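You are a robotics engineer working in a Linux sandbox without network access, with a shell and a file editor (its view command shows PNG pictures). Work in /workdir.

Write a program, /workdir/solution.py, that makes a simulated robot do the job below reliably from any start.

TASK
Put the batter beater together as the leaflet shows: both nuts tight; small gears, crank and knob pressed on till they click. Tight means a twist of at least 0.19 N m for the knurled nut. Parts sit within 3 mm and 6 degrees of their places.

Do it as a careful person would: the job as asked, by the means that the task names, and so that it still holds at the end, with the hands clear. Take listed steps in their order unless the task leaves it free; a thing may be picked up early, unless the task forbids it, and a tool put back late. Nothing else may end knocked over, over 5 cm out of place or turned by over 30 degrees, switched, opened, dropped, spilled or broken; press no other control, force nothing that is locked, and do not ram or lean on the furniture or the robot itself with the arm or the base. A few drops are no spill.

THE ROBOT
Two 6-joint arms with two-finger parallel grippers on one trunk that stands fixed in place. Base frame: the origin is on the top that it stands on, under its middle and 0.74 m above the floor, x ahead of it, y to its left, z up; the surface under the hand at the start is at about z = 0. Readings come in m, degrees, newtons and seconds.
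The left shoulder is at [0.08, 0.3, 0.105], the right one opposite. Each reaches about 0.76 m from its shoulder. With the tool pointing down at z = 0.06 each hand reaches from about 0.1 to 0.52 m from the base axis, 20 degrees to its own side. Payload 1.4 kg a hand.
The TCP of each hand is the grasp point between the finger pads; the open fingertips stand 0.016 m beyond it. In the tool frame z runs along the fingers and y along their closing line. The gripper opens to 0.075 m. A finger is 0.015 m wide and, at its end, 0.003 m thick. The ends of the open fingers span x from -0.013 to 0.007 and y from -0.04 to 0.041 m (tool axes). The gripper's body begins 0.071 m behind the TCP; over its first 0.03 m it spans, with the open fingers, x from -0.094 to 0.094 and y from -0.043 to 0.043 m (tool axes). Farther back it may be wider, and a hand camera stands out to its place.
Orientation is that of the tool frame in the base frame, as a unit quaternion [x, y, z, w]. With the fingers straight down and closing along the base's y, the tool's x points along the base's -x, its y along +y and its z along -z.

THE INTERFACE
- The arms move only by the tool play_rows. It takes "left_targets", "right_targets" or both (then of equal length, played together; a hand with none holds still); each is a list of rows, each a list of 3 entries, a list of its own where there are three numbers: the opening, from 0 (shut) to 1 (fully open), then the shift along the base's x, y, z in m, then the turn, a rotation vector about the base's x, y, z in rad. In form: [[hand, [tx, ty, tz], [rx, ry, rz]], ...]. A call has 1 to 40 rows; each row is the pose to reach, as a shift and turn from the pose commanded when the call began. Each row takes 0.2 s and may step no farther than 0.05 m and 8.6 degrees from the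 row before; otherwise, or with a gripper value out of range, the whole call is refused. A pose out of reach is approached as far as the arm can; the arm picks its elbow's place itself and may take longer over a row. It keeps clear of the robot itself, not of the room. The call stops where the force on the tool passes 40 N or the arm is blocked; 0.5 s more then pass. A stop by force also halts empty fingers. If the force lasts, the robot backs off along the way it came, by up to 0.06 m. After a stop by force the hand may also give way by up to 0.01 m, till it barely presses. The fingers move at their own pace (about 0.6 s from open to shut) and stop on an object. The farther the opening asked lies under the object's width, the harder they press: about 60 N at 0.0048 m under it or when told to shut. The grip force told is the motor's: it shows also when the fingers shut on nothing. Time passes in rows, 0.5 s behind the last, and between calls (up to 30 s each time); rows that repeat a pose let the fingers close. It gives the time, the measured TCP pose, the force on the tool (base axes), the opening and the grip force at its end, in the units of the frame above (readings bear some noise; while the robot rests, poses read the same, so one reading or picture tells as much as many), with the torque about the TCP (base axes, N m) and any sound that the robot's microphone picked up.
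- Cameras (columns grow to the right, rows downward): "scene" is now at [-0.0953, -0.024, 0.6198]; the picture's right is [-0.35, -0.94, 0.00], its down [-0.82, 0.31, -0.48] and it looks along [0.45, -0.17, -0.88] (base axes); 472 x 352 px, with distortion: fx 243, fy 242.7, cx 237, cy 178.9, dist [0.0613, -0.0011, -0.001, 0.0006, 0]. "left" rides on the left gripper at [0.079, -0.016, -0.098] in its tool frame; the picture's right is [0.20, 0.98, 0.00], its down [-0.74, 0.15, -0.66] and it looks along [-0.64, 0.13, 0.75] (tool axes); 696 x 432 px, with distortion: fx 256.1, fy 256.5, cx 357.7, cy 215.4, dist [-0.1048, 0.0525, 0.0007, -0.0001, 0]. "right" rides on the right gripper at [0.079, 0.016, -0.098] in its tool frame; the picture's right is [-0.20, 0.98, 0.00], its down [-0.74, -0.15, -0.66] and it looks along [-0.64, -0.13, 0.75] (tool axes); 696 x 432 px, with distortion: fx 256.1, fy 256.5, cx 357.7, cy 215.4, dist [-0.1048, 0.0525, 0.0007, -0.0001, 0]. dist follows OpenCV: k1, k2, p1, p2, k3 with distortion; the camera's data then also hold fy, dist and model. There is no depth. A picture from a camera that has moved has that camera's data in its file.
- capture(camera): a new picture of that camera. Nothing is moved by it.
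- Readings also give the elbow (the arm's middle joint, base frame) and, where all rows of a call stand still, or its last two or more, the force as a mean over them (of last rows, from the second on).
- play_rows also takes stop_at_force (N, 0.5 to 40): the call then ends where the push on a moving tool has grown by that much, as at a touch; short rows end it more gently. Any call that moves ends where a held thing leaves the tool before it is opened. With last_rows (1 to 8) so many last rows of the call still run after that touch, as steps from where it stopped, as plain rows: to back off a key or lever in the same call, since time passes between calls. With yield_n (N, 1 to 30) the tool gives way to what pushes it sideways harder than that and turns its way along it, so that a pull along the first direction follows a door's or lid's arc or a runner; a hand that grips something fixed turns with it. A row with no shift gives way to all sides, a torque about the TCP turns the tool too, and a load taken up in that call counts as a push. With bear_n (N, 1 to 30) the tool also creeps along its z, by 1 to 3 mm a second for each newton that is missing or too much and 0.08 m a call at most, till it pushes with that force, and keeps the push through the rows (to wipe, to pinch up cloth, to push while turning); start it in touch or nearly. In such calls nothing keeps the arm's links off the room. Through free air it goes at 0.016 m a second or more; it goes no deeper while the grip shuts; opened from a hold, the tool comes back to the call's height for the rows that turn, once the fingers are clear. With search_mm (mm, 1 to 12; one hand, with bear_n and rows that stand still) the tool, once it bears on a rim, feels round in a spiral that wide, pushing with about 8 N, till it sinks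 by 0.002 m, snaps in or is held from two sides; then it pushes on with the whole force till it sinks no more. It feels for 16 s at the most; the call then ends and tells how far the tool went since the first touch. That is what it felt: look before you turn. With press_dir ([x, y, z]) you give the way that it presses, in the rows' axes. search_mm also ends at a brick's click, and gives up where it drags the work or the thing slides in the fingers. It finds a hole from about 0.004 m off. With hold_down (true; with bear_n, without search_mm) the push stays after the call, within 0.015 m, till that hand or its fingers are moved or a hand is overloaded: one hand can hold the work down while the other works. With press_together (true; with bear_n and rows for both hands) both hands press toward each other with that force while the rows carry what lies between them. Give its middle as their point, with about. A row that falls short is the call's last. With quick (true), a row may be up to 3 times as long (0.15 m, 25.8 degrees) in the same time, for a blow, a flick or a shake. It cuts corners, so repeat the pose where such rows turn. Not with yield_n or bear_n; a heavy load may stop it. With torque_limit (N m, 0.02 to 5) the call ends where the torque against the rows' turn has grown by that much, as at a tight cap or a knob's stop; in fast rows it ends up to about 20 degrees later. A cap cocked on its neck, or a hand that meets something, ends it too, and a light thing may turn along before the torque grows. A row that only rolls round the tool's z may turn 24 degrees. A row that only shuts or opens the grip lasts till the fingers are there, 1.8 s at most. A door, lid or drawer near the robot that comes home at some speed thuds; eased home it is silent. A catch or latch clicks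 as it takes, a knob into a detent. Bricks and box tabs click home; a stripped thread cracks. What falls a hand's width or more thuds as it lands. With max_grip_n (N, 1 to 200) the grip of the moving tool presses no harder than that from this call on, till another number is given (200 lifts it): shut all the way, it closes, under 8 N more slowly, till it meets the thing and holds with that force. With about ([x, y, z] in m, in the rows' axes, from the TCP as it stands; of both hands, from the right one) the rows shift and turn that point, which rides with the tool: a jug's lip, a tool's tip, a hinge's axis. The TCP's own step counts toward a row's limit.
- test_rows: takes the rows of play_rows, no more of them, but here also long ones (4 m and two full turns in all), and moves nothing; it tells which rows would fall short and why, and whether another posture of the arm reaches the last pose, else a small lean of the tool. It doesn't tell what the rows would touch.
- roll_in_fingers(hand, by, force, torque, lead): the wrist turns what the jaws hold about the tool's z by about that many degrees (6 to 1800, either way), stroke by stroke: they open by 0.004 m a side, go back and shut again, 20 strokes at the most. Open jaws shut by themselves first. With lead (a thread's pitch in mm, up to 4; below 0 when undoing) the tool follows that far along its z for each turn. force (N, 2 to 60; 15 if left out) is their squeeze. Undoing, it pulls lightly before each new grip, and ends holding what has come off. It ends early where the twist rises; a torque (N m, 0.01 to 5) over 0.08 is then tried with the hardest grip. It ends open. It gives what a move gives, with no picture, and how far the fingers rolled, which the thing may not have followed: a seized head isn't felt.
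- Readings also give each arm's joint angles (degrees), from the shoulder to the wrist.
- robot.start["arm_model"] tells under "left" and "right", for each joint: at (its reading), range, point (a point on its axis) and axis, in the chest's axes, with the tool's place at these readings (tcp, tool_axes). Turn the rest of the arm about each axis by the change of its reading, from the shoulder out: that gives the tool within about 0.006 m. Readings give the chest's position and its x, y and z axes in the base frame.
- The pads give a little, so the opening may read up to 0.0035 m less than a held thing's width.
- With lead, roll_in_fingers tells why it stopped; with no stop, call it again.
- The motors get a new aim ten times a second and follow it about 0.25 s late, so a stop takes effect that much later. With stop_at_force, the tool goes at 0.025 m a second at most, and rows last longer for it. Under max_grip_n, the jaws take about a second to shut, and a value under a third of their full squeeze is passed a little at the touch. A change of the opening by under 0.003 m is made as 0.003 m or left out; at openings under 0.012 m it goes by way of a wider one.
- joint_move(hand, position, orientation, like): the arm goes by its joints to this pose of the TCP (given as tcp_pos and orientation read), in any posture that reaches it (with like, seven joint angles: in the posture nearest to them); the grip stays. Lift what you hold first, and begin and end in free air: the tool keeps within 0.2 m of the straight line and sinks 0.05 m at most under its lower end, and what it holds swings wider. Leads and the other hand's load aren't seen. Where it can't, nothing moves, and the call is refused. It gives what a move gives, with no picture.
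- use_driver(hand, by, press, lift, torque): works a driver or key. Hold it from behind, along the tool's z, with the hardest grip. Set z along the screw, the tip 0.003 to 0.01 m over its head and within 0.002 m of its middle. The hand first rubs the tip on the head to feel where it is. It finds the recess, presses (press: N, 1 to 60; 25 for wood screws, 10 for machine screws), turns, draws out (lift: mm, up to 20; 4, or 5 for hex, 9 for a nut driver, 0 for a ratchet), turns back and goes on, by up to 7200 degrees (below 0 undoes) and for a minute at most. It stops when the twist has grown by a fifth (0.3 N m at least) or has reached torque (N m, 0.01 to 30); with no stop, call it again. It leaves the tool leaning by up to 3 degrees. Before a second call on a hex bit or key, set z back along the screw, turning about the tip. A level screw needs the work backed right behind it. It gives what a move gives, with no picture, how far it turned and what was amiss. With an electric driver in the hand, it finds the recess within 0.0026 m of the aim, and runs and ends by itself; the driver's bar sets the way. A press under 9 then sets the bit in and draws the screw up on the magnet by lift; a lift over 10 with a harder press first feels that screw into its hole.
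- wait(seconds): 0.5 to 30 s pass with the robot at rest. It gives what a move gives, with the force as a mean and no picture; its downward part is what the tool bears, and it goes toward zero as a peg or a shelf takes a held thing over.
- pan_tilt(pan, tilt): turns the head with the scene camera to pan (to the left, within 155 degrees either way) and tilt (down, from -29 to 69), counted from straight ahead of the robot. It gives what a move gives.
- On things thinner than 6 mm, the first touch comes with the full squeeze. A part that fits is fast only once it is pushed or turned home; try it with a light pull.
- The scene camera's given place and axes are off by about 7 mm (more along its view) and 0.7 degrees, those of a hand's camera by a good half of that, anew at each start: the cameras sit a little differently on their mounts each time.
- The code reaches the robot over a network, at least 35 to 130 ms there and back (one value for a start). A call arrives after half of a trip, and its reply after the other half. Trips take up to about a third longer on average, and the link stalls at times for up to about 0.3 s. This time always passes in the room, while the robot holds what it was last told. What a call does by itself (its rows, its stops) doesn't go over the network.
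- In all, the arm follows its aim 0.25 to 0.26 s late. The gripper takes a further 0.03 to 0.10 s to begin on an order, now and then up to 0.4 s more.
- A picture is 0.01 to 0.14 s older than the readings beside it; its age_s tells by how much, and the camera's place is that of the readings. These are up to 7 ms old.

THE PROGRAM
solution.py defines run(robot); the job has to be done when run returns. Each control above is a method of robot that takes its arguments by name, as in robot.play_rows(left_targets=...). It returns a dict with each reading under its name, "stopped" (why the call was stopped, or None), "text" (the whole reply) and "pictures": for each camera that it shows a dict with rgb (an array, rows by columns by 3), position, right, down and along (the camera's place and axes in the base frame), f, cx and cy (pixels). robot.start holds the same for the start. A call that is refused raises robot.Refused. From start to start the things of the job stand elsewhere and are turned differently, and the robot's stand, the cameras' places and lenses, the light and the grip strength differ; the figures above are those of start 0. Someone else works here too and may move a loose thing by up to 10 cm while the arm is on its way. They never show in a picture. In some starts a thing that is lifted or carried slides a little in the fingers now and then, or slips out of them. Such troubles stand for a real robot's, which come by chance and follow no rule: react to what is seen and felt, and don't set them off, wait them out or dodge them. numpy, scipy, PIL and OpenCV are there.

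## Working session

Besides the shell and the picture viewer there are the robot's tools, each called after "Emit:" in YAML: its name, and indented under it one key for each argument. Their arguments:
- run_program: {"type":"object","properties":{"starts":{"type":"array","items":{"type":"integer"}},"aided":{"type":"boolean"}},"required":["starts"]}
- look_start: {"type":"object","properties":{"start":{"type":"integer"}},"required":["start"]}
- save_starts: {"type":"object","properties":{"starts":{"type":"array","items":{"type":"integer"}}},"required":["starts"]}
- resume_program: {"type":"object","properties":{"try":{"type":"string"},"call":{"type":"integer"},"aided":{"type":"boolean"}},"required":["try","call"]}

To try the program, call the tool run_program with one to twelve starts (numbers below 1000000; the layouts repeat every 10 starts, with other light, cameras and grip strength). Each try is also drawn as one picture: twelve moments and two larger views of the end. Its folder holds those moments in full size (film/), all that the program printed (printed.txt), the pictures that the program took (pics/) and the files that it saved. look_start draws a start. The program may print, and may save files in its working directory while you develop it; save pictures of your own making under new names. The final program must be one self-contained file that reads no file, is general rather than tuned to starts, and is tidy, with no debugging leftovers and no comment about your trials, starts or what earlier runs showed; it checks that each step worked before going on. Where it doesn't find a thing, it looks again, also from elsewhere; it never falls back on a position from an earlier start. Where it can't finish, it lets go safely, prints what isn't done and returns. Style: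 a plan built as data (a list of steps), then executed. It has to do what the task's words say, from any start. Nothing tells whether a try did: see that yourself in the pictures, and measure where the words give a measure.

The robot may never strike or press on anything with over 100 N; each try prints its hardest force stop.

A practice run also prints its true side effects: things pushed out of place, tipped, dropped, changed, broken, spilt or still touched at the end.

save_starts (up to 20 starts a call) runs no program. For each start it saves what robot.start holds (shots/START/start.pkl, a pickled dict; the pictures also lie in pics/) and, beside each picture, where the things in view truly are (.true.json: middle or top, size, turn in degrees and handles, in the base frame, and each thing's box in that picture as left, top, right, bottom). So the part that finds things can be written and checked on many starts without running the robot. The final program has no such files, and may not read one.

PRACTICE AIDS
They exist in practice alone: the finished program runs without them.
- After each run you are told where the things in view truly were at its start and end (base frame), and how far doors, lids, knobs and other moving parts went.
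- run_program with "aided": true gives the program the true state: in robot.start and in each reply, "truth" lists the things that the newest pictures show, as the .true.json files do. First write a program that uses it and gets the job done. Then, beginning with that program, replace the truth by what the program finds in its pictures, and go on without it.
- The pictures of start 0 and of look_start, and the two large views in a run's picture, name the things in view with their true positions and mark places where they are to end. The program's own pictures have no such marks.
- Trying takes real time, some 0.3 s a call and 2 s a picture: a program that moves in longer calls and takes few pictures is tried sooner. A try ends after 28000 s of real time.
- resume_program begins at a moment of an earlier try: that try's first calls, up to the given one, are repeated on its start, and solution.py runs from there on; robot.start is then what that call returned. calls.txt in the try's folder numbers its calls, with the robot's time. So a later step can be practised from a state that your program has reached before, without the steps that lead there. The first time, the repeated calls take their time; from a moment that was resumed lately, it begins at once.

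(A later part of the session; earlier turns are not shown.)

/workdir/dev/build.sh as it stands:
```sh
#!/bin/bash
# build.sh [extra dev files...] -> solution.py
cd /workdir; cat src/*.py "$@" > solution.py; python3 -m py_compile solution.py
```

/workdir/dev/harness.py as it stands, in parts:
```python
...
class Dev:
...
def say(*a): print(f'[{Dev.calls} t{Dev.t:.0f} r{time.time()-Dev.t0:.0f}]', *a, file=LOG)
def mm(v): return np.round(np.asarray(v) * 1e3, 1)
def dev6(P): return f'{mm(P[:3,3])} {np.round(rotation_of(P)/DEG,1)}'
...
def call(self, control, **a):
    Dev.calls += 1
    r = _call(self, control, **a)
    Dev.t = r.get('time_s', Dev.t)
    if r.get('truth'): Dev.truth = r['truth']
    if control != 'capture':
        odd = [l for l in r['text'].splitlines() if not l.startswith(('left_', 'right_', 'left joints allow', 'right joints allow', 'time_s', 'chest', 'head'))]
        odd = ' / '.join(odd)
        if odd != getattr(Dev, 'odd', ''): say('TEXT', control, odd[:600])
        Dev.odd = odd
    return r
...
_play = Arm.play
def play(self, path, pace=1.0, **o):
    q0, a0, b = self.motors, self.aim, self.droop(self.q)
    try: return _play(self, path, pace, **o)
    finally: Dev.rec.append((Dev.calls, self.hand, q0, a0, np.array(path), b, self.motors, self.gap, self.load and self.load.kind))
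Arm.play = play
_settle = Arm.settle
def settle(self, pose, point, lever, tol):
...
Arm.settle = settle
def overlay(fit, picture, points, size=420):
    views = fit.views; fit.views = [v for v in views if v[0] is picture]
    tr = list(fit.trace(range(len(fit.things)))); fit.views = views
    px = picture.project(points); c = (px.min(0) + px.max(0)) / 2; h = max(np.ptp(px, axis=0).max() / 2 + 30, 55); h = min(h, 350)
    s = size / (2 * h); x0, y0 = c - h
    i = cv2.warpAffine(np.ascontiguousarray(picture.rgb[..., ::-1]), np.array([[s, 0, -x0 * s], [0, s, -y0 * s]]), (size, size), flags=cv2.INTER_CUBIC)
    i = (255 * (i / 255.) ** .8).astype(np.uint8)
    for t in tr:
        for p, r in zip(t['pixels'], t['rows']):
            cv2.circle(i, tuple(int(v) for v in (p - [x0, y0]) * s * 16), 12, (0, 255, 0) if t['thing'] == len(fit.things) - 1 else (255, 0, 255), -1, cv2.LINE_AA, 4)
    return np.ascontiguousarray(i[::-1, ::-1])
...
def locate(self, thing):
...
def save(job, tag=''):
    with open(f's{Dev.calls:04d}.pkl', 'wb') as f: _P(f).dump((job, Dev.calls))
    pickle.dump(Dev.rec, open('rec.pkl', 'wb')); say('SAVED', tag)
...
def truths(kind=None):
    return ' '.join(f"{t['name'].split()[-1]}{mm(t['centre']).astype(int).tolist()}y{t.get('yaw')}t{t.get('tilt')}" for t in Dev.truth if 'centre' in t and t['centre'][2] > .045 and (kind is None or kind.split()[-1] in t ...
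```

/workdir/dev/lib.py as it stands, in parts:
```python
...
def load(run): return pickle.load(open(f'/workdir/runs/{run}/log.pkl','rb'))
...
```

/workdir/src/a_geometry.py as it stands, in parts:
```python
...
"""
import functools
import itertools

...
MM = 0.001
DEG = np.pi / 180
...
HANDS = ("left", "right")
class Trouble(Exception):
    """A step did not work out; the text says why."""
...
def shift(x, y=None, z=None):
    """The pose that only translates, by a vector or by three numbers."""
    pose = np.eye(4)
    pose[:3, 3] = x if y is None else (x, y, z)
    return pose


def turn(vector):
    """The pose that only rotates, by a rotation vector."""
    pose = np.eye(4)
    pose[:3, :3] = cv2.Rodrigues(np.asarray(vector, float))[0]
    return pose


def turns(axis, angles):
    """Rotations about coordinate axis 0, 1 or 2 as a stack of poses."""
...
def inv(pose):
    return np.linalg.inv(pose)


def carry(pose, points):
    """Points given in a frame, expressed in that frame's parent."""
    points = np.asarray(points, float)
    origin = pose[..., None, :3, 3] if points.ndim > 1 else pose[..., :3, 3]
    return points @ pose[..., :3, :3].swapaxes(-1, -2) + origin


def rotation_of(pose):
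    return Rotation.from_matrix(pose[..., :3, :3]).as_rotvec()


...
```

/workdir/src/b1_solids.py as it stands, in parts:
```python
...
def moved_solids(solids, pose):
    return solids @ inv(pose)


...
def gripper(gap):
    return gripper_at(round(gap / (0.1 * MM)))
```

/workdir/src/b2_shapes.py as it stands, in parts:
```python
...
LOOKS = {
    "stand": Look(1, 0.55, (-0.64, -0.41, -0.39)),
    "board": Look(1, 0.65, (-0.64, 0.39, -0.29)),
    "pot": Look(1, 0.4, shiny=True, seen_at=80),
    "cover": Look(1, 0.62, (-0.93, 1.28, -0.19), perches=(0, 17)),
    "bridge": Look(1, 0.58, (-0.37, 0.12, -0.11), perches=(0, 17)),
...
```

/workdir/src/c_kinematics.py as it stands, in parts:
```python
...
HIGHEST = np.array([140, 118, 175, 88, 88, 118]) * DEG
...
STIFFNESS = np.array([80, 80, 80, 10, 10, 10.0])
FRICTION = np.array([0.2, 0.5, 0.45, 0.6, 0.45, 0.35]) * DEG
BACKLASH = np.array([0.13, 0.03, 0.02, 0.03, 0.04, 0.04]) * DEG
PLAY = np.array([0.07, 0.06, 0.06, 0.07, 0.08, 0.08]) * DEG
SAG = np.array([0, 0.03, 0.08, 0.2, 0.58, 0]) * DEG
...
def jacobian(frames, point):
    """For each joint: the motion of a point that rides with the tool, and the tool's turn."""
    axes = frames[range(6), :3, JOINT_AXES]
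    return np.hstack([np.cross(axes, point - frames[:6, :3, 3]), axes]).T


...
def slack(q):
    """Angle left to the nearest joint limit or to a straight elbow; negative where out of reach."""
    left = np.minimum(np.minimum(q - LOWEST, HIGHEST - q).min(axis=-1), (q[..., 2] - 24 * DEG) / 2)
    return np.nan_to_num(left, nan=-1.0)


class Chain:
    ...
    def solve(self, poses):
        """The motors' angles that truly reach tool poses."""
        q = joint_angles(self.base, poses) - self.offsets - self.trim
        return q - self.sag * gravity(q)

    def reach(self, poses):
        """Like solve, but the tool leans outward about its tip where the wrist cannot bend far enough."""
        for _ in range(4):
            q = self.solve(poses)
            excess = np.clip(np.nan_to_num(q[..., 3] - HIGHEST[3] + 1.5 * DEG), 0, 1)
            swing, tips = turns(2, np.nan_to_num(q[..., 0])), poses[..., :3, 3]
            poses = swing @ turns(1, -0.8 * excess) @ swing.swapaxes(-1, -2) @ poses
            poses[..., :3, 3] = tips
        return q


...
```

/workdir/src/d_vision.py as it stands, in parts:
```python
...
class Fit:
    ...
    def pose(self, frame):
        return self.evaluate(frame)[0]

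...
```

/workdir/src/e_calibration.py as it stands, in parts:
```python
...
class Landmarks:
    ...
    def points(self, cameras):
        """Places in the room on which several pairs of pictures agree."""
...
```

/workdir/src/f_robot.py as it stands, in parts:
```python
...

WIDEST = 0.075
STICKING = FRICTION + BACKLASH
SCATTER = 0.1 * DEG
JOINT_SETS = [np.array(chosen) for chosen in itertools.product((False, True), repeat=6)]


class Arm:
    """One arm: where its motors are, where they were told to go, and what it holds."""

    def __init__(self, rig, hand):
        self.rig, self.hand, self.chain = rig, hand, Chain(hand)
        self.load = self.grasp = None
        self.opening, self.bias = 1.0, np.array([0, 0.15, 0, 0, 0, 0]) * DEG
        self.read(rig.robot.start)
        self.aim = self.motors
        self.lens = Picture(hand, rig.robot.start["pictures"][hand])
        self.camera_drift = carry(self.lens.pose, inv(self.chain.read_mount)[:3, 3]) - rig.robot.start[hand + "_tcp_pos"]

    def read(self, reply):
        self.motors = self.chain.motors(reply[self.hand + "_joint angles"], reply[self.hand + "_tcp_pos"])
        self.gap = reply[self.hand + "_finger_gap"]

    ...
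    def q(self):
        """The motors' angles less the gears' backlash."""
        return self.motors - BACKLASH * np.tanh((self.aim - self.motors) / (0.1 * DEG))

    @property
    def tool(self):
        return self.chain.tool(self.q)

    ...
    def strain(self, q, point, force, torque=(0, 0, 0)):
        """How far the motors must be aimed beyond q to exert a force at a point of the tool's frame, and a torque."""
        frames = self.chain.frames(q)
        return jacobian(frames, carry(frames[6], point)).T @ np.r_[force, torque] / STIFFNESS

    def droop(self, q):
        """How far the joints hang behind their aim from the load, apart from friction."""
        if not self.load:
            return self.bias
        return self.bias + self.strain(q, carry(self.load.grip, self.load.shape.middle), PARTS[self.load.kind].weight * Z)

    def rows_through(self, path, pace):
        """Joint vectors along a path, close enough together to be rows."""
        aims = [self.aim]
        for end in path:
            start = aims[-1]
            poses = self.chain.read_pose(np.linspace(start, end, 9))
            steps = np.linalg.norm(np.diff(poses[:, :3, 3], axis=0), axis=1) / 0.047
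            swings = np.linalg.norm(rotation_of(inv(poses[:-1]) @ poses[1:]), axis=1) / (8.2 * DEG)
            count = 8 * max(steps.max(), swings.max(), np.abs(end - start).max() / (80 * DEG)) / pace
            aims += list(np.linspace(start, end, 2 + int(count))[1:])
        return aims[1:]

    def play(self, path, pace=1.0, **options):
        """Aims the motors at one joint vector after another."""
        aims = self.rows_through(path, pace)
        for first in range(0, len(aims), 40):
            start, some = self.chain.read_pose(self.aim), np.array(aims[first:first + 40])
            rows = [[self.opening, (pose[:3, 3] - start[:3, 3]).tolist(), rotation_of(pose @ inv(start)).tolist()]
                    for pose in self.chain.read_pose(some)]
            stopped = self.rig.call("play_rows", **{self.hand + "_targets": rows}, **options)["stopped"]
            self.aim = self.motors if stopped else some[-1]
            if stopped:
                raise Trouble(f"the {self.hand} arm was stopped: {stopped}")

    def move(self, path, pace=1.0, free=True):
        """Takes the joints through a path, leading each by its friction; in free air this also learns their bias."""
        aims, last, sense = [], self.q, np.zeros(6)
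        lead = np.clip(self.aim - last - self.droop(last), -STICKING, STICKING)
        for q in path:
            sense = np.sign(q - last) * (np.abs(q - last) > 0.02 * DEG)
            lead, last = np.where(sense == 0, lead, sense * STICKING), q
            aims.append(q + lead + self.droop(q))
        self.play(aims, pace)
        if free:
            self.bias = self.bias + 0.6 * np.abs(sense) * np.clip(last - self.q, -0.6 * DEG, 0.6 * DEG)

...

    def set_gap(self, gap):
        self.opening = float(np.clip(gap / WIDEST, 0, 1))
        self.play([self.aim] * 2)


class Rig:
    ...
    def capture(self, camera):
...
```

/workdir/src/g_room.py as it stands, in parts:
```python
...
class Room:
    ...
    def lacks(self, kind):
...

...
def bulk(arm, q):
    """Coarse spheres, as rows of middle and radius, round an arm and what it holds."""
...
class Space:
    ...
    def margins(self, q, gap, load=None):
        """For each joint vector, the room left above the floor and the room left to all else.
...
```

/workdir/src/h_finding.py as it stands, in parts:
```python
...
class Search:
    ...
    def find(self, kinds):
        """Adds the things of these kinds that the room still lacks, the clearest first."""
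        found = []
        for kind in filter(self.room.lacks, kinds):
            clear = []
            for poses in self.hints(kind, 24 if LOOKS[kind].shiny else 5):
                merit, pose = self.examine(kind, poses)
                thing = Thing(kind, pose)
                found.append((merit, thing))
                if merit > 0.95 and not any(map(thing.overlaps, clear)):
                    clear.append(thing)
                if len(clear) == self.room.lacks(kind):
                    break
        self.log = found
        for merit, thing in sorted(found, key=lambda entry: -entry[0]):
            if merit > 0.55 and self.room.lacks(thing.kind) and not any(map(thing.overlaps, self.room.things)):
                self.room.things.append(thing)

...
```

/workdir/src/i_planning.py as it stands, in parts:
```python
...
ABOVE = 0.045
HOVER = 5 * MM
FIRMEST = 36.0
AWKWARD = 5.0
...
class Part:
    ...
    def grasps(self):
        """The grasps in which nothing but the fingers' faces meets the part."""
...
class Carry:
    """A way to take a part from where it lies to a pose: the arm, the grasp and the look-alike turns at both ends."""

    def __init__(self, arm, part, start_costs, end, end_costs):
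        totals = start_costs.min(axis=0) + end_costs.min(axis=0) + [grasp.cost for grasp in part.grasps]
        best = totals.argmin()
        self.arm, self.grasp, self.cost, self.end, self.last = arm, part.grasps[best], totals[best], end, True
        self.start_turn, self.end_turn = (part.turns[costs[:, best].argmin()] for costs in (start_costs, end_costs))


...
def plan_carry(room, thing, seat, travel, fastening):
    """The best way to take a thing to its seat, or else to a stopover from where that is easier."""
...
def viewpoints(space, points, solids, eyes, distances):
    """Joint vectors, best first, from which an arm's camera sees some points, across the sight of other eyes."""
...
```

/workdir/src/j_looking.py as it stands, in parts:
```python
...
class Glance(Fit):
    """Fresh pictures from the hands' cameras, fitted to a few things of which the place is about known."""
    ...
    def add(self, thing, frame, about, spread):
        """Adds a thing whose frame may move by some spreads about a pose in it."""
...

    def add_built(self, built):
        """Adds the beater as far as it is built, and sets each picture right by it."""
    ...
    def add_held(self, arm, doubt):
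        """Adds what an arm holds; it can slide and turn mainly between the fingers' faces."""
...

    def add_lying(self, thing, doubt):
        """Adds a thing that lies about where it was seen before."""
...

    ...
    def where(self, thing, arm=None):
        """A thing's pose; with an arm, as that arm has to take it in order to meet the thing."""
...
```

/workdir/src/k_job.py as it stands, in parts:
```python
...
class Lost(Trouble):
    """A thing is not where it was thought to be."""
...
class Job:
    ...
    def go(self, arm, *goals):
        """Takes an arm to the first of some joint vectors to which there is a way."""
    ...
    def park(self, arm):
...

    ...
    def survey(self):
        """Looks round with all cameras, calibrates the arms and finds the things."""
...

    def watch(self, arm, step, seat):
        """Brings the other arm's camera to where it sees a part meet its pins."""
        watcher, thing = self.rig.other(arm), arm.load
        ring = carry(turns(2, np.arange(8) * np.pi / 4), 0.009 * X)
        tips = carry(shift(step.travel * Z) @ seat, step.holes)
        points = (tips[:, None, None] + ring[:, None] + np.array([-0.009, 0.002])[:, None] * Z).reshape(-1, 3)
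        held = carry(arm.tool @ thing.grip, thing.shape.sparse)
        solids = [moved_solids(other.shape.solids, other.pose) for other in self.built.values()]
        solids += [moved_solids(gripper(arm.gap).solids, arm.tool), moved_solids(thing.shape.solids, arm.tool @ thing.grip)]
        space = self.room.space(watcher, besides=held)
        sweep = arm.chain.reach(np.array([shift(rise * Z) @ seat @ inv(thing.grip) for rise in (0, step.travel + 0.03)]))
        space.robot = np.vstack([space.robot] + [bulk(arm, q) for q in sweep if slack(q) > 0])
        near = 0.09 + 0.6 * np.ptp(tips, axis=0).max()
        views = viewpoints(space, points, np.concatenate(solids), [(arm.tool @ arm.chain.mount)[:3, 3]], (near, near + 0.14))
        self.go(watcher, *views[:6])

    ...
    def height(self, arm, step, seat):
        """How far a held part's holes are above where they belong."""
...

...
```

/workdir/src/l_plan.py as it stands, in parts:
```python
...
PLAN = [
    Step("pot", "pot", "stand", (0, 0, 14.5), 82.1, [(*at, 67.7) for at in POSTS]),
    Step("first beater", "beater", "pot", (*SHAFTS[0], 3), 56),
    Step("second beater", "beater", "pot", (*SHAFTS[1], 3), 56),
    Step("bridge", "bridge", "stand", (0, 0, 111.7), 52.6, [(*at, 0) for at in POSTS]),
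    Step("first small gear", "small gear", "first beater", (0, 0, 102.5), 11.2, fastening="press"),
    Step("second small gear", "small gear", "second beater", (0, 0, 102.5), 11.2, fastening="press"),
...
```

```bash
cd /workdir; python3 - <<'EOF'
import re
def sub(path, old, new):
    s=open(path).read(); assert s.count(old)==1,(path,old,s.count(old)); open(path,'w').write(s.replace(old,new))
k='src/c_kinematics.py'
sub(k,'''FRICTION = np.array([0.2, 0.5, 0.45, 0.6, 0.45, 0.35]) * DEG
BACKLASH = np.array([0.13, 0.03, 0.02, 0.03, 0.04, 0.04]) * DEG
''','''FRICTION = np.array([0.4, 0.7, 0.55, 0.6, 0.5, 0.38]) * DEG
BACKLASH = np.array([0.15, 0, 0, 0, 0, 0.04]) * DEG
''')
sub(k,'''    def reach(self, poses):
        """Like solve, but the tool leans outward about its tip where the wrist cannot bend far enough."""
        for _ in range(4):
            q = self.solve(poses)
            excess = np.clip(np.nan_to_num(q[..., 3] - HIGHEST[3] + 1.5 * DEG), 0, 1)
            swing, tips = turns(2, np.nan_to_num(q[..., 0])), poses[..., :3, 3]
            poses = swing @ turns(1, -0.8 * excess) @ swing.swapaxes(-1, -2) @ poses
            poses[..., :3, 3] = tips
        return q
''','''    def reach(self, poses, pivot=(0, 0, 0)):
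        """Like solve, but the tool leans outward about a point of its frame where the wrist cannot bend far enough."""
        places = carry(poses, pivot)
        for _ in range(4):
            q = self.solve(poses)
            excess = np.clip(np.nan_to_num(q[..., 3] - HIGHEST[3] + 1.5 * DEG), 0, 1)
            swing = turns(2, np.nan_to_num(q[..., 0]))
            poses = swing @ turns(1, -0.8 * excess) @ swing.swapaxes(-1, -2) @ poses
            poses[..., :3, 3] += places - carry(poses, pivot)
        return q
''')
f='src/f_robot.py'
s=open(f).read()
a=s.index('WIDEST = 0.075'); b=s.index('class Arm:')
s=s[:a]+'''WIDEST = 0.075
HOVER = 9 * MM
SHOULDER = np.eye(6)[1]
SHAKING = np.outer(np.linspace(1, 0, 15) * (-1) ** np.arange(15), [0.8, -1.6, 1.4, -1.6, 1.5, 1.2]) * DEG


'''+s[b:]
s=s.replace('''self.opening, self.bias = 1.0, np.array([0, 0.15, 0, 0, 0, 0]) * DEG''','''self.opening, self.bias = 1.0, np.zeros(6)''')
s=s.replace('''        """The motors' angles less the gears' backlash."""
        return self.motors - BACKLASH * np.tanh((self.aim - self.motors) / (0.1 * DEG))
''','''        """The motors' angles less what the gears give under their push."""
        lag = self.aim - self.motors
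        return self.motors - BACKLASH * np.tanh(lag / (0.2 * DEG)) - SAG * STIFFNESS * lag
''')
a=s.index('    def move(self'); b=s.index('    def set_gap')
s=s[:a]+'''    def move(self, path, **options):
        """Takes the joints through a path, leading each by its friction."""
        aims, last = [], self.q
        lead = np.clip(self.aim - last - self.droop(last), -FRICTION, FRICTION)
        for q in path:
            sense = np.sign(q - last) * (np.abs(q - last) > 0.02 * DEG)
            lead, last = np.where(sense == 0, lead, sense * FRICTION), q
            aims.append(q + lead + self.droop(q))
        self.play(aims, **options)

    def line(self, pose, stride=0.012, pivot=(0, 0, 0)):
        """Moves the tool straight to a pose, by about a stride in each row."""
        start = self.tool
        step, swing = pose[:3, 3] - start[:3, 3], rotation_of(inv(start) @ pose)
        count = 1 + int((np.linalg.norm(step) + 0.1 * np.linalg.norm(swing)) / stride)
        path = self.chain.reach(np.array([shift(share * step) @ start @ turn(share * swing)
                                          for share in np.arange(1, count + 1) / count]), pivot)
        if (slack(path) < 0).any():
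            raise Trouble(f"the {self.hand} arm cannot go straight to where it is needed")
        self.move(path)

    def lowered(self, q, point, height):
        """The joint vector in which the shoulder alone has brought a point of the tool's frame to a height."""
        for _ in range(2):
            frames = self.chain.frames(q)
            here = carry(frames[6], point)
            q = q + SHOULDER * (height - here[2]) / jacobian(frames, here)[2, 1]
        return q

    def miss(self, pose, points):
        """How far beside their places in a pose some points of the tool's frame would come down."""
        places = carry(pose, points)
        q = self.lowered(self.q, points.mean(axis=0), places[:, 2].mean())
        return np.linalg.norm((carry(self.chain.tool(q), points) - places) * [1, 1, 0.3], axis=1).max()

    def poise(self, pose, points, tolerance):
        """Hovers so that the shoulder alone can bring the tool down to a pose.

        A fading shake frees the joints of their friction, so that they stay put while the shoulder moves.
        """
        middle = points.mean(axis=0)
        q = self.lowered(self.chain.reach(pose, middle), middle, carry(pose, middle)[2] + HOVER)
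        if slack(q) < 0:
            raise Trouble(f"the {self.hand} arm cannot reach where it is needed")
        for gain in (0.6, 0.4, 0.3, 0.3):
            self.play(q + self.droop(q) + SHAKING)
            self.bias = self.bias + gain * np.clip(q - self.q, -1 * DEG, 1 * DEG)
            if self.miss(pose, points) < tolerance:
                break

    def dip(self, point, height):
        """Lowers a point of the tool's frame to a height by the shoulder alone."""
        q = self.lowered(self.q, point, height)
        aim = self.aim + SHOULDER * (q + FRICTION + self.droop(q) - self.aim)
        self.play([aim + share * (self.aim - aim) for share in (0.6, 0.35, 0.17, 0.06, 0)])

    def push(self, point, force, torque=(0, 0, 0)):
        """Bears with a force and a torque on what holds a point of the tool's frame."""
        self.play(np.linspace(self.aim, self.q + self.droop(self.q) + self.strain(self.q, point, force, torque), 5)[1:])

'''+s[b:]
s=s.replace('def rows_through(self, path, pace):','def rows_through(self, path):').replace('np.abs(end - start).max() / (80 * DEG)) / pace','np.abs(end - start).max() / (80 * DEG))')
s=s.replace('def play(self, path, pace=1.0, **options):','def play(self, path, **options):').replace('self.rows_through(path, pace)','self.rows_through(path)')
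open(f,'w').write(s)
p='src/i_planning.py'
sub(p,'HOVER = 5 * MM\n','')
sub(p,'''        self.arm, self.grasp, self.cost, self.end, self.last = arm, part.grasps[best], totals[best], end, True
        self.start_turn, self.end_turn = (part.turns[costs[:, best].argmin()] for costs in (start_costs, end_costs))
''','''        start_turn, end_turn = (part.turns[costs[:, best].argmin()] for costs in (start_costs, end_costs))
        self.arm, self.grasp, self.cost, self.end, self.last = arm, copy.copy(part.grasps[best]), totals[best], end, True
        self.grasp.pose, self.relabel = end_turn @ self.grasp.pose, start_turn @ inv(end_turn)
''')
sub(p,'''"""A way to take a part from where it lies to a pose: the arm, the grasp and the look-alike turns at both ends."""''','''"""A way to take a part to a pose: the arm, the grasp, and the look-alike turn of the part to which that refers."""''')
sub('src/a_geometry.py','import functools\n','import copy\nimport functools\n')
sub('src/h_finding.py','        self.log = found\n','')
EOF
grep -n "log" dev/det1.py | head -3; head -3 runs/009_start0/calls.txt; sed -n 50,54p runs/009_start0/calls.txt | cut -c1-150; cat runs/009_start0/log.txt | grep -E "STEP|height|SAVED|TRUTH" | cut -c1-250
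```

```text
11:def report(room,T,log):
14:    for m,th in sorted(log,key=lambda e:-e[0]):
22:    P,T=survey(n);ch={h:Chain(h) for h in HANDS};t0=time.time();log=[]
1 1.4 s play_rows
2 2.8 s play_rows
3 5.0 s play_rows
50 79.8 s capture
51 81.2 s pan_tilt
52 81.3 s capture
53 112.7 s play_rows
54 117.3 s play_rows
[52 t81 r102] SAVED survey
[52 t81 r102] STEP pot left 0.4 p30
[76 t145 r143] height 1.3 [-0.1 -2.4  1.3] [-0.2  0.  -0.2]
[78 t145 r145] seen height 1.6 [-0.1 -0.6  1.6] [-0.3 -0.  -0. ]
[83 t149 r149] TRUTH stand[264, -140, 82]y-18.0t0 pot[263, -140, 59]y-18.0t0 beater[314, -292, 65]y141.0t0 beater[491, -85, 57]y42.0t0
[83 t149 r149] SAVED pot
[83 t149 r155] STEP first beater right 0.1 p20
[109 t192 r189] height 1.5 [-0.1  0.1  1.5] [-0.2  0.  -0.1]
[111 t192 r191] seen height 0.9 [-1.2 -1.4  0.9] [-1.   0.7 -0. ]
[116 t195 r195] TRUTH stand[264, -140, 82]y-18.0t0 pot[263, -140, 59]y-18.0t0 beater[294, -151, 77]y-176.0t0 beater[491, -85, 57]y42.0t0
[116 t195 r195] SAVED first beater
[116 t195 r197] STEP second beater right 0.3 p30
[151 t241 r235] height 2.1 [0.8 1.3 2.1] [-0.2 -0.7  0.6]
[153 t241 r237] seen height 1.3 [-0.2 -0.6  1.3] [-0.6 -0.6  0.3]
[158 t245 r242] TRUTH stand[264, -140, 82]y-18.0t0 pot[263, -140, 59]y-18.0t0 beater[294, -150, 77]y-176.0t0 beater[233, -130, 77]y98.0t0
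[158 t245 r242] SAVED second beater
[158 t245 r243] STEP bridge left 1.0 p40
[188 t286 r278] height -0.2 [-0.3  0.3 -0.4] [ 0.1 -0.1 -0.1]
[190 t286 r281] seen height -1.1 [ 0.5  0.2 -1.4] [ 0.  -0.1  0. ]
[195 t290 r286] TRUTH stand[264, -140, 82]y-18.0t0 pot[263, -140, 59]y-18.0t0 bridge[264, -140, 123]y-18.0t0 beater[294, -150, 77]y-176.0t0 beater[233, -130, 77]y98.0t0 leaflet[647, -160, 133]y-89.0t0
[195 t290 r286] SAVED bridge
```

View /workdir/runs/009_start0/film.png

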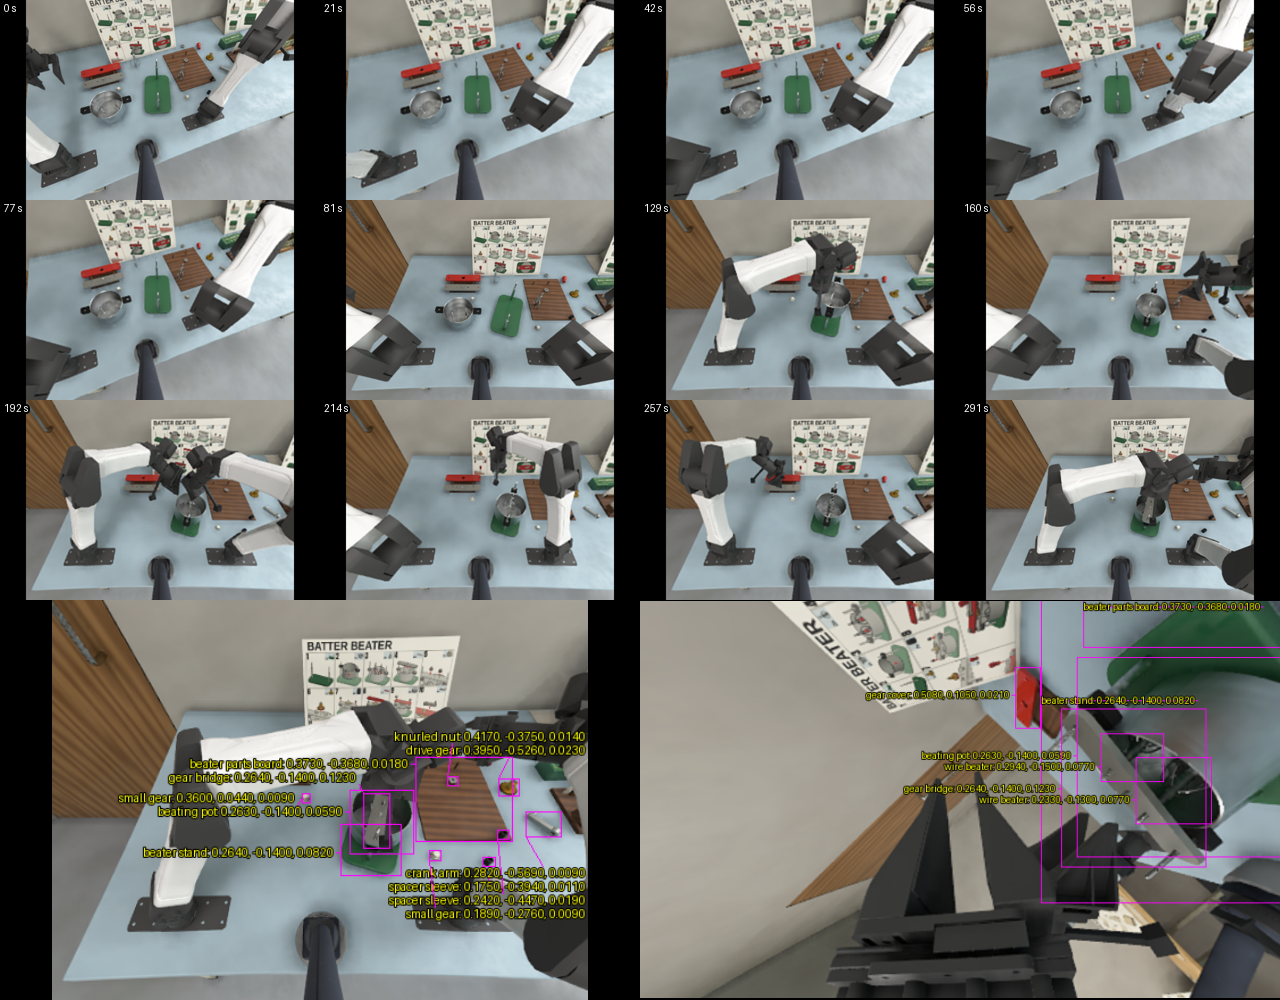

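```bash
cd /workdir; python3 - <<'EOF'
s=open('src/k_job.py').read()
s=s.replace('SHOULDER = np.eye(6)[1]\n','')
a=s.index('    def watch(self')
s=s[:a]+'''    def watch(self, arm, step):
        """Brings the other arm's camera to where it sees a held part meet its pins."""
        watcher, thing, seat = self.rig.other(arm), arm.load, self.seat(step)
        ring = carry(turns(2, np.arange(8) * np.pi / 4), 0.009 * X)
        tips = carry(shift(step.travel * Z) @ seat, step.holes)
        points = (tips[:, None, None] + ring[:, None] + np.array([-0.009, 0.004])[:, None] * Z).reshape(-1, 3)
        held = carry(arm.tool @ thing.grip, thing.shape.sparse)
        solids = [moved_solids(other.shape.solids, other.pose) for other in self.built.values()]
        solids += [moved_solids(gripper(arm.gap).solids, arm.tool), moved_solids(thing.shape.solids, arm.tool @ thing.grip)]
        space = self.room.space(watcher, besides=held)
        sweep = arm.chain.reach(np.array([shift(rise * Z) @ seat @ inv(thing.grip) for rise in (0, step.travel + 0.03)]))
        space.robot = np.vstack([space.robot] + [bulk(arm, q) for q in sweep if slack(q) > 0])
        near = 0.09 + 0.6 * np.ptp(tips, axis=0).max()
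        views = viewpoints(space, points, np.concatenate(solids), [(arm.tool @ arm.chain.mount)[:3, 3]], (near, near + 0.14))
        self.go(watcher, *views[:6])

    def seat(self, step):
        return self.built[step.on].pose @ step.seat

    def glance(self, focus):
        """Both hands' pictures of the beater as far as it is built."""
        glance = Glance(self.rig, [self.rig.capture(hand) for hand in HANDS], focus)
        glance.add_built(list(self.built.values()))
        return glance

    def sight(self, arm, step):
        """Looks at a held part and its pins; gives its seat as the arm has to take it."""
        thing = arm.load
        glance = self.glance(carry(arm.tool @ thing.grip, step.holes))
        glance.add_held(arm, 1.5)
        if glance.locate(thing) < 0.45:
            raise Lost(thing)
        thing.grip = inv(arm.tool) @ glance.where(thing, arm)
        for other in self.built.values():
            other.pose = glance.where(other)
        return glance.where(self.built[step.on], arm) @ step.seat

    # ---- handling parts

    def take(self, arm, thing, grasp):
        """Goes over a thing, looks at it and shuts the fingers on it."""
        space = self.room.space(arm, [thing], alone=True)
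        q = arm.chain.solve(thing.pose @ grasp.pose)[None]
        gaps = grasp.span + np.array([14, 11, 8, 6]) * MM
        spare = np.array([space.margins(q, gap)[1, 0] for gap in gaps])
        arm.set_gap(min(gaps[spare >= min(spare[-1], 4 * MM) - 0.5 * MM][0], WIDEST))
        self.go(arm, arm.chain.reach(shift(ABOVE * Z) @ thing.pose @ grasp.pose))
        glance = Glance(self.rig, [self.rig.capture(arm.hand)], carry(thing.pose @ grasp.pose, [grasp.touch]))
        glance.add_lying(thing, 3 * MM)
        if glance.locate(thing) < 0.55:
            raise Lost(thing)
        thing.pose, pose = glance.where(thing), glance.where(thing, arm)
        arm.line(shift(1.5 * HOVER * Z) @ pose @ grasp.pose)
        arm.poise(pose @ grasp.pose, grasp.touch[None], 1.2 * MM)
        arm.dip(grasp.touch, carry(pose @ grasp.pose, grasp.touch)[2])
        grip = inv(arm.tool) @ pose
        arm.set_gap(0)
        if arm.gap < 0.6 * grasp.width - 3 * MM:
            arm.set_gap(grasp.span + 8 * MM)
            arm.line(shift(ABOVE * Z) @ arm.tool)
            raise Lost(thing)
        thing.grip = shift((grasp.touch - carry(grip @ grasp.pose, grasp.touch)) * Y) @ grip
        arm.load, arm.grasp, arm.bias = thing, grasp, np.zeros(6)

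    def lift(self, arm):
        """Lifts what an arm has taken, and looks how it lies in the fingers."""
        thing = arm.load
        arm.line(shift(ABOVE * Z) @ arm.tool)
        glance = Glance(self.rig, [self.rig.capture(arm.hand)], carry(arm.tool, [arm.grasp.touch]))
        glance.add_held(arm, 2)
        if glance.locate(thing) < 0.45:
            raise Lost(thing)
        thing.grip = inv(arm.tool) @ glance.where(thing, arm)

    def let_go(self, arm):
        """Takes the strain off an arm, opens its fingers and lifts it clear."""
        thing = arm.load
        arm.push(arm.grasp.touch, -2 * Z)
        arm.load, arm.bias, thing.grip, thing.pose = None, np.zeros(6), None, arm.tool @ thing.grip
        arm.set_gap(max(arm.grasp.span, arm.gap) + 9 * MM)
        arm.line(shift(ABOVE * Z) @ arm.tool)

    def put_down(self, arm, pose):
        thing = arm.load
        self.go(arm, arm.chain.reach(shift(ABOVE * Z) @ pose @ inv(thing.grip)))
        arm.line(shift(4 * MM * Z) @ pose @ inv(thing.grip))
        arm.line(shift(-2.5 * MM * Z) @ pose @ inv(thing.grip), 2 * MM)
        self.let_go(arm)
        thing.pose = pose

    def fetch(self, step):
        """Takes up the part for a step in a grasp that suits its seat, putting it down in between if need be."""
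        things = [thing for thing in self.room.things if thing.kind == step.kind and thing.base is None]
        for _ in range(4):
            way, thing = min(((plan_carry(self.room, thing, self.seat(step), step.travel, step.fastening), thing)
                              for thing in things), key=lambda option: option[0].cost)
            if np.isinf(way.cost):
                break
            self.park(self.rig.other(way.arm))
            thing.pose, things = thing.pose @ way.relabel, [thing]
            self.take(way.arm, thing, way.grasp)
            self.lift(way.arm)
            if way.last:
                return way.arm
            self.put_down(way.arm, way.end)
        raise Trouble(f"there is no way to take the {step.kind} to its place")

    # ---- putting parts on

    def height(self, arm, step, seat):
        """How far a held part's holes are above where they belong."""
        return np.max((carry(arm.tool @ arm.load.grip, step.holes) - carry(seat, step.holes))[:, 2])

    def thread(self, arm, step):
        """Brings a held part's holes onto the tips of their pins; gives its seat as the arm has to take it."""
        thing, entry = arm.load, shift((step.travel - 1 * MM) * Z)
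        over = shift((step.travel + 1.5 * HOVER) * Z)
        self.go(arm, arm.chain.reach(over @ self.seat(step) @ inv(thing.grip), carry(thing.grip, step.holes.mean(axis=0))))
        self.watch(arm, step)
        for attempt in range(5):
            for look in range(4):
                seat = self.sight(arm, step)
                pose, holes = entry @ seat @ inv(thing.grip), carry(thing.grip, step.holes)
                if look and arm.miss(pose, holes) < (0.6 + 0.15 * look) * MM:
                    break
                arm.poise(pose, holes, 0.6 * MM)
            arm.dip(holes.mean(axis=0), carry(seat, step.holes.mean(axis=0))[2] + step.travel - 8 * MM)
            if self.height(arm, step, seat) < step.travel - 3 * MM:
                return seat
            arm.line(over @ seat @ inv(thing.grip), pivot=holes.mean(axis=0))
        raise Trouble(f"the {step.name} does not go onto its pins")

    def lower(self, arm, step, seat):
        """Slides a held part down its pins till it rests."""
        holes = carry(arm.load.grip, step.holes)
        arm.line(shift(-3 * MM * Z) @ seat @ inv(arm.load.grip), 5 * MM, holes.mean(axis=0))

    def press(self, arm, step, seat):
        """Presses a held part down harder and harder till it clicks."""
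        hole = carry(arm.load.grip, step.holes[0])
        for force in np.linspace(6, FIRMEST, 6):
            arm.push(hole, -force * Z)
            if "click" in self.rig.heard:
                return

    def check(self, step, thing):
        """Looks at a part that was put on; gives how far it is above its seat."""
        base = self.built[step.on]
        glance = self.glance(carry(self.seat(step), step.holes))
        glance.add(thing, glance.frames[base] + [step.seat], np.eye(4), [1.5 * MM, 1.5 * MM, 3 * MM] + [1.5 * DEG] * 3)
        glance.locate(thing)
        thing.base, thing.seat, thing.pose = base, step.seat, glance.where(thing)
        self.built[step.name] = thing
        return inv(glance.where(base) @ step.seat) @ thing.pose

    def attempt(self, step):
        arm = self.fetch(step)
        thing, self.rig.heard = arm.load, ""
        seat = self.thread(arm, step)
        {None: self.lower, "press": self.press}[step.fastening](arm, step, seat)
        self.let_go(arm)
        self.check(step, thing)
'''
open('src/k_job.py','w').write(s)
s=open('src/l_plan.py').read()
s=s.replace('(0, 0, 14.5), 82.1','(0, 0, 15.8), 80.8').replace('3), 56)','4), 55)').replace('(0, 0, 102.5), 11.2','(0, 0, 100.5), 13.2')
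open('src/l_plan.py','w').write(s)
s=open('dev/harness.py').read()
a=s.index('_settle = Arm.settle'); b=s.index('def overlay')
s=s[:a]+'''def wrap_(cls, name, after=None, before=None):
    f = getattr(cls, name)
    def g(self, *a, **k):
        c = Dev.calls; b = before(self, *a, **k) if before else None
        r = f(self, *a, **k)
        if after: after(self, r, Dev.calls - c, b, *a, **k)
        return r
    setattr(cls, name, g)
wrap_(Arm, 'poise', lambda s, r, n, b, pose, pts, tol: say(f'  poise {n}x miss {mm(b)} -> {mm(s.miss(pose, pts))} h {mm((carry(s.tool, pts) - carry(pose, pts))[:, 2])} bias {s.bias/DEG}'),
      lambda s, pose, pts, tol: s.miss(pose, pts))
wrap_(Arm, 'dip', lambda s, r, n, b, pt, h: say(f'  dip left {mm(carry(s.tool, pt)[2] - h)} dq {(s.q - b)/DEG}'), lambda s, pt, h: s.q)
wrap_(Arm, 'push', lambda s, r, n, b, pt, f, *t: say(f'  push {f} {t} moved {mm(carry(s.tool, pt) - b)} F {Dev.last[s.hand+"_contact_force"]} M {Dev.last[s.hand+"_moment"]}'), lambda s, pt, *a: carry(s.tool, pt))
wrap_(Job, 'take', lambda s, r, n, b, arm, thing, grasp: say(f'  took gap {mm(arm.gap)} off {dev6(thing.grip @ grasp.pose)}'),
      lambda s, arm, thing, grasp: say(f'TAKE {thing.kind} {arm.hand} p{grasp.pitch/DEG:.0f} w{mm(grasp.width)} at {mm(thing.middle)} up {thing.pose[2,2]:.2f}'))
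wrap_(Job, 'put_down', before=lambda s, arm, pose: say('PUT DOWN', dev6(pose)))
wrap_(Job, 'height', lambda s, r, n, b, arm, step, seat: say(f'  height {mm(r)} of {mm(step.travel)}', dev6(inv(seat) @ arm.tool @ arm.load.grip)))
wrap_(Job, 'lower', lambda s, r, n, b, *a: s.height(*a))
wrap_(Job, 'press', lambda s, r, n, b, *a: s.height(*a))
wrap_(Job, 'check', lambda s, r, n, b, step, thing: say('CHECK', step.name, dev6(r), truths(step.kind)))
'''+s[b:]
s=s.replace("    Dev.t = r.get('time_s', Dev.t)\n","    Dev.t = r.get('time_s', Dev.t)\n    if control != 'capture': Dev.last = r\n")
s=s.replace("'left joints allow', 'right joints allow',","'left joints', 'right joints',")
open('dev/harness.py','w').write(s)
EOF
cat > dev/ex10.py <<'EOF'
def run(robot):
    job = start(robot, RESUME)
    try:
        if RESUME is None: job.survey(); save(job, 'survey'); say('lacks', [k for k in LOOKS if job.room.lacks(k)])
        for step in PLAN[:UPTO]:
            if step.name not in job.built: say('STEP', step.name); job.attempt(step); save(job, step.name)
    except Exception:
        say(traceback.format_exc()); save(job); print('failed')
EOF
cat > dev/mk.sh <<'EOF'
#!/bin/bash
# mk.sh exfile UPTO [run_startS/sNNNN]
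cd /workdir
if [ -n "$3" ]; then echo "RESUME = '/workdir/runs/$3.pkl'" > /tmp/cfg.py; else echo "RESUME = None" > /tmp/cfg.py; fi
echo "UPTO = $2" >> /tmp/cfg.py
dev/build.sh dev/harness.py /tmp/cfg.py dev/$1.py
EOF
chmod +x dev/mk.sh; grep -c "TEXT" runs/009_start0/log.txt; grep TEXT runs/009_start0/log.txt | head -3; dev/mk.sh ex10 6 009_start0/s0195
```

```text
54
[1 t1 r1] TEXT play_rows left joints allow a turn about the tool's z of: [120.0, -120.0]
[2 t3 r1] TEXT play_rows right joints allow a turn about the tool's z of: [190.0, -50.0]
[3 t5 r3] TEXT play_rows left joints allow a turn about the tool's z of: [140.0, -140.0]
```

Emit:
resume_program:
  try: "009_start0"
  call: 195
  aided: true

```text
start 0: the program ran to its end; ended at 291 s after 0 calls; force stops 0; side effects: none; picture: runs/014_start0/film.png
truly, at the start (base frame, m): beater stand middle [0.264, -0.14, 0.082], turned -18.0 degrees; beating pot middle [0.246, 0.104, 0.043], turned -92.0 degrees; gear bridge middle [0.432, 0.105, 0.029], turned -90.0 degrees; drive gear middle [0.395, -0.526, 0.023], turned -6.0 degrees; gear cover middle [0.508, 0.105, 0.021], turned -90.0 degrees; wire beater middle [0.314, -0.292, 0.065], turned 141.0 degrees; spacer sleeve middle [0.175, -0.394, 0.011], turned -179.0 degrees; wire beater middle [0.491, -0.085, 0.057], turned 42.0 degrees; spacer sleeve middle [0.242, -0.447, 0.019], turned 54.0 degrees; crank arm middle [0.282, -0.569, 0.009], turned 34.0 degrees; crank knob middle [0.503, -0.505, 0.012], turned -98.0 degrees; small gear middle [0.36, 0.044, 0.009], turned 173.0 degrees; knurled nut middle [0.417, -0.375, 0.014], turned -174.0 degrees; small gear middle [0.189, -0.276, 0.009], turned 15.0 degrees; knurled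 nut middle [0.545, -0.412, 0.006], turned -141.0 degrees; short divider middle [0.288, -0.652, 0.051], turned 0.0 degrees
truly, at the end (base frame, m): beater stand middle [0.264, -0.14, 0.082], turned -18.0 degrees; beating pot middle [0.263, -0.14, 0.059], turned -18.0 degrees; gear bridge middle [0.264, -0.14, 0.123], turned -18.0 degrees; drive gear middle [0.395, -0.526, 0.023], turned -6.0 degrees; gear cover middle [0.508, 0.105, 0.021], turned -90.0 degrees; wire beater middle [0.294, -0.15, 0.077], turned -176.0 degrees; spacer sleeve middle [0.175, -0.394, 0.011], turned -179.0 degrees; wire beater middle [0.233, -0.13, 0.077], turned 98.0 degrees; spacer sleeve middle [0.242, -0.447, 0.019], turned 54.0 degrees; crank arm middle [0.282, -0.569, 0.009], turned 34.0 degrees; small gear middle [0.36, 0.044, 0.009], turned 173.0 degrees; knurled nut middle [0.417, -0.375, 0.014], turned -174.0 degrees; small gear middle [0.189, -0.276, 0.009], turned 15.0 degrees; beater parts board middle [0.373, -0.368, 0.018], turned -90.0 degrees; leaflet middle [0.647, -0.16, 0.133], turned -89.0 degrees; plate rest middle [0.47, 0.105, 0.009], turned -90.0 degrees
failed
```

```bash
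cd /workdir; cut -c1-200 runs/014_start0/log.txt
```

```text
[195 t0 r187] STEP first small gear
[195 t0 r190] Traceback (most recent call last):
  File "solution.py", line 2119, in run
    if step.name not in job.built: say('STEP', step.name); job.attempt(step); save(job, step.name)
                                                           ~~~~~~~~~~~^^^^^^
  File "solution.py", line 1983, in attempt
    arm = self.fetch(step)
  File "solution.py", line 1925, in fetch
    self.park(self.rig.other(way.arm))
    ~~~~~~~~~^^^^^^^^^^^^^^^^^^^^^^^^^
  File "solution.py", line 1792, in park
    self.go(arm, arm.mirrored(PARKED))
    ~~~~~~~^^^^^^^^^^^^^^^^^^^^^^^^^^^
  File "solution.py", line 1787, in go
    return arm.move(path)
           ~~~~~~~~^^^^^^
  File "solution.py", line 1014, in move
    self.play(aims, **options)
    ~~~~~~~~~^^^^^^^^^^^^^^^^^
  File "solution.py", line 2048, in play
    try: return _play(self, path, pace, **o)
                ~~~~~^^^^^^^^^^^^^^^^^^^^^^^
TypeError: Arm.play() takes 2 positional arguments but 3 were given

[195 t0 r190] SAVED 
```

```bash
cd /workdir; sed -i 's/def play(self, path, pace=1.0, \*\*o):/def play(self, path, **o):/; s/_play(self, path, pace, \*\*o)/_play(self, path, **o)/' dev/harness.py; dev/mk.sh ex10 10
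```

```text
(no output)
```

Emit:
run_program:
  starts: [0,1,2]
  aided: true

```text
start 0: the program ran to its end; ended at 464 s after 231 calls; force stops 0; side effects: bb bridge is still touched; picture: runs/015_start0/film.png
truly, at the start (base frame, m): beater stand middle [0.264, -0.14, 0.082], turned -18.0 degrees; beating pot middle [0.246, 0.104, 0.043], turned -92.0 degrees; gear bridge middle [0.432, 0.105, 0.029], turned -90.0 degrees; drive gear middle [0.395, -0.526, 0.023], turned -6.0 degrees; gear cover middle [0.508, 0.105, 0.021], turned -90.0 degrees; wire beater middle [0.314, -0.292, 0.065], turned 141.0 degrees; spacer sleeve middle [0.175, -0.394, 0.011], turned -179.0 degrees; wire beater middle [0.491, -0.085, 0.057], turned 42.0 degrees; spacer sleeve middle [0.242, -0.447, 0.019], turned 54.0 degrees; crank arm middle [0.282, -0.569, 0.009], turned 34.0 degrees; crank knob middle [0.503, -0.505, 0.012], turned -98.0 degrees; small gear middle [0.36, 0.044, 0.009], turned 173.0 degrees; knurled nut middle [0.417, -0.375, 0.014], turned -174.0 degrees; small gear middle [0.189, -0.276, 0.009], turned 15.0 degrees; knurled nut middle [0.545, -0.412, 0.006], turned -141.0 degrees; short divider middle [0.288, -0.652, 0.051], turned 0.0 degrees
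truly, at the end (base frame, m): beater stand middle [0.264, -0.14, 0.082], turned -18.0 degrees; beating pot middle [0.263, -0.14, 0.059], turned -18.0 degrees; gear bridge middle [0.262, -0.143, 0.19], turned -18.0 degrees; drive gear middle [0.395, -0.526, 0.023], turned -6.0 degrees; gear cover middle [0.508, 0.105, 0.021], turned -90.0 degrees; wire beater middle [0.233, -0.131, 0.077], turned -162.0 degrees; spacer sleeve middle [0.175, -0.394, 0.011], turned -179.0 degrees; wire beater middle [0.294, -0.15, 0.077], turned 68.0 degrees; spacer sleeve middle [0.242, -0.447, 0.019], turned 54.0 degrees; crank arm middle [0.282, -0.569, 0.009], turned 34.0 degrees; crank knob middle [0.503, -0.505, 0.012], turned -98.0 degrees; small gear middle [0.36, 0.044, 0.009], turned 173.0 degrees; knurled nut middle [0.417, -0.375, 0.014], turned -174.0 degrees; small gear middle [0.189, -0.276, 0.009], turned 15.0 degrees; knurled nut middle [0.545, -0.412, 0.006], turned -141.0 degrees; beater parts board middle [0.373, -0.368, 0.018], turned -90.0 degrees
failed

start 1: the program ran to its end; ended at 931 s after 446 calls; force stops 0; side effects: bb cover is still touched; picture: runs/015_start1/film.png
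truly, at the start (base frame, m): beater stand middle [0.319, -0.069, 0.082], turned -88.0 degrees; beating pot middle [0.271, 0.236, 0.043], turned -119.0 degrees; gear bridge middle [0.432, 0.155, 0.029], turned -90.0 degrees; drive gear middle [0.488, -0.143, 0.023], turned -82.0 degrees; gear cover middle [0.508, 0.155, 0.021], turned -90.0 degrees; wire beater middle [0.359, -0.479, 0.057], turned -35.0 degrees; spacer sleeve middle [0.496, -0.01, 0.011], turned -13.0 degrees; wire beater middle [0.49, -0.48, 0.057], turned -90.0 degrees; spacer sleeve middle [0.461, -0.022, 0.011], turned 178.0 degrees; crank arm middle [0.299, -0.283, 0.017], turned 18.0 degrees; crank knob middle [0.273, -0.392, 0.02], turned 3.0 degrees; small gear middle [0.193, -0.224, 0.009], turned 82.0 degrees; knurled nut middle [0.431, -0.487, 0.006], turned 161.0 degrees; small gear middle [0.154, -0.032, 0.009], turned -40.0 degrees; knurled nut middle [0.202, -0.364, 0.006], turned 43.0 degrees; short divider middle [0.288, -0.602, 0.051], turned 0.0 degrees
truly, at the end (base frame, m): beater stand middle [0.319, -0.069, 0.082], turned -88.0 degrees; beating pot middle [0.319, -0.069, 0.059], turned -87.0 degrees; gear bridge middle [0.319, -0.069, 0.123], turned -88.0 degrees; drive gear middle [0.318, -0.069, 0.142], turned -84.0 degrees; gear cover middle [0.318, -0.068, 0.18], turned -88.0 degrees; wire beater middle [0.321, -0.102, 0.077], turned 22.0 degrees; spacer sleeve middle [0.315, 0.023, 0.13], turned -24.0 degrees; wire beater middle [0.318, -0.037, 0.077], turned -26.0 degrees; spacer sleeve middle [0.323, -0.161, 0.13], turned 121.0 degrees; crank arm middle [0.299, -0.283, 0.017], turned 18.0 degrees; crank knob middle [0.273, -0.392, 0.02], turned 3.0 degrees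; small gear middle [0.318, -0.036, 0.13], turned 42.0 degrees; small gear middle [0.32, -0.102, 0.13], turned -87.0 degrees; knurled nut middle [0.202, -0.364, 0.006], turned 43.0 degrees; plate rest middle [0.47, 0.155, 0.009], turned -90.0 degrees; beater parts board middle [0.373, -0.318, 0.018], turned -90.0 degrees
failed

start 2: the program ran to its end; ended at 81 s after 52 calls; force stops 0; side effects: none; picture: runs/015_start2/film.png
truly, at the start (base frame, m): beater stand middle [0.309, -0.079, 0.082], turned -90.0 degrees; beating pot middle [0.246, 0.171, 0.043], turned -11.0 degrees; gear bridge middle [0.432, 0.105, 0.029], turned -90.0 degrees; drive gear middle [0.441, -0.222, 0.023], turned -166.0 degrees; gear cover middle [0.508, 0.105, 0.021], turned -90.0 degrees; wire beater middle [0.449, -0.139, 0.057], turned -89.0 degrees; spacer sleeve middle [0.293, -0.525, 0.011], turned 84.0 degrees; wire beater middle [0.457, -0.058, 0.057], turned -38.0 degrees; spacer sleeve middle [0.43, -0.474, 0.019], turned -136.0 degrees; crank arm middle [0.355, -0.443, 0.017], turned 124.0 degrees; crank knob middle [0.246, -0.444, 0.02], turned 147.0 degrees; small gear middle [0.387, -0.298, 0.017], turned 93.0 degrees; knurled nut middle [0.186, -0.017, 0.006], turned 168.0 degrees; small gear middle [0.538, -0.465, 0.009], turned 103.0 degrees; knurled nut middle [0.157, -0.315, 0.006], turned 172.0 degrees; short divider middle [0.288, -0.652, 0.051], turned 0.0 degrees
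truly, at the end (base frame, m): beater stand middle [0.309, -0.079, 0.082], turned -90.0 degrees; beating pot middle [0.246, 0.171, 0.043], turned -11.0 degrees; gear bridge middle [0.432, 0.105, 0.029], turned -90.0 degrees; drive gear middle [0.441, -0.222, 0.023], turned -166.0 degrees; gear cover middle [0.508, 0.105, 0.021], turned -90.0 degrees; wire beater middle [0.449, -0.139, 0.057], turned -89.0 degrees; spacer sleeve middle [0.293, -0.525, 0.011], turned 84.0 degrees; wire beater middle [0.457, -0.058, 0.057], turned -38.0 degrees; spacer sleeve middle [0.43, -0.474, 0.019], turned -136.0 degrees; crank arm middle [0.355, -0.443, 0.017], turned 124.0 degrees; crank knob middle [0.246, -0.444, 0.02], turned 147.0 degrees; small gear middle [0.387, -0.298, 0.017], turned 93.0 degrees; knurled nut middle [0.186, -0.017, 0.006], turned 168.0 degrees; small gear middle [0.538, -0.465, 0.009], turned 103.0 degrees; knurled nut middle [0.157, -0.315, 0.006], turned 172.0 degrees; short divider middle [0.288, -0.652, 0.051], turned 0.0 degrees
failed
```

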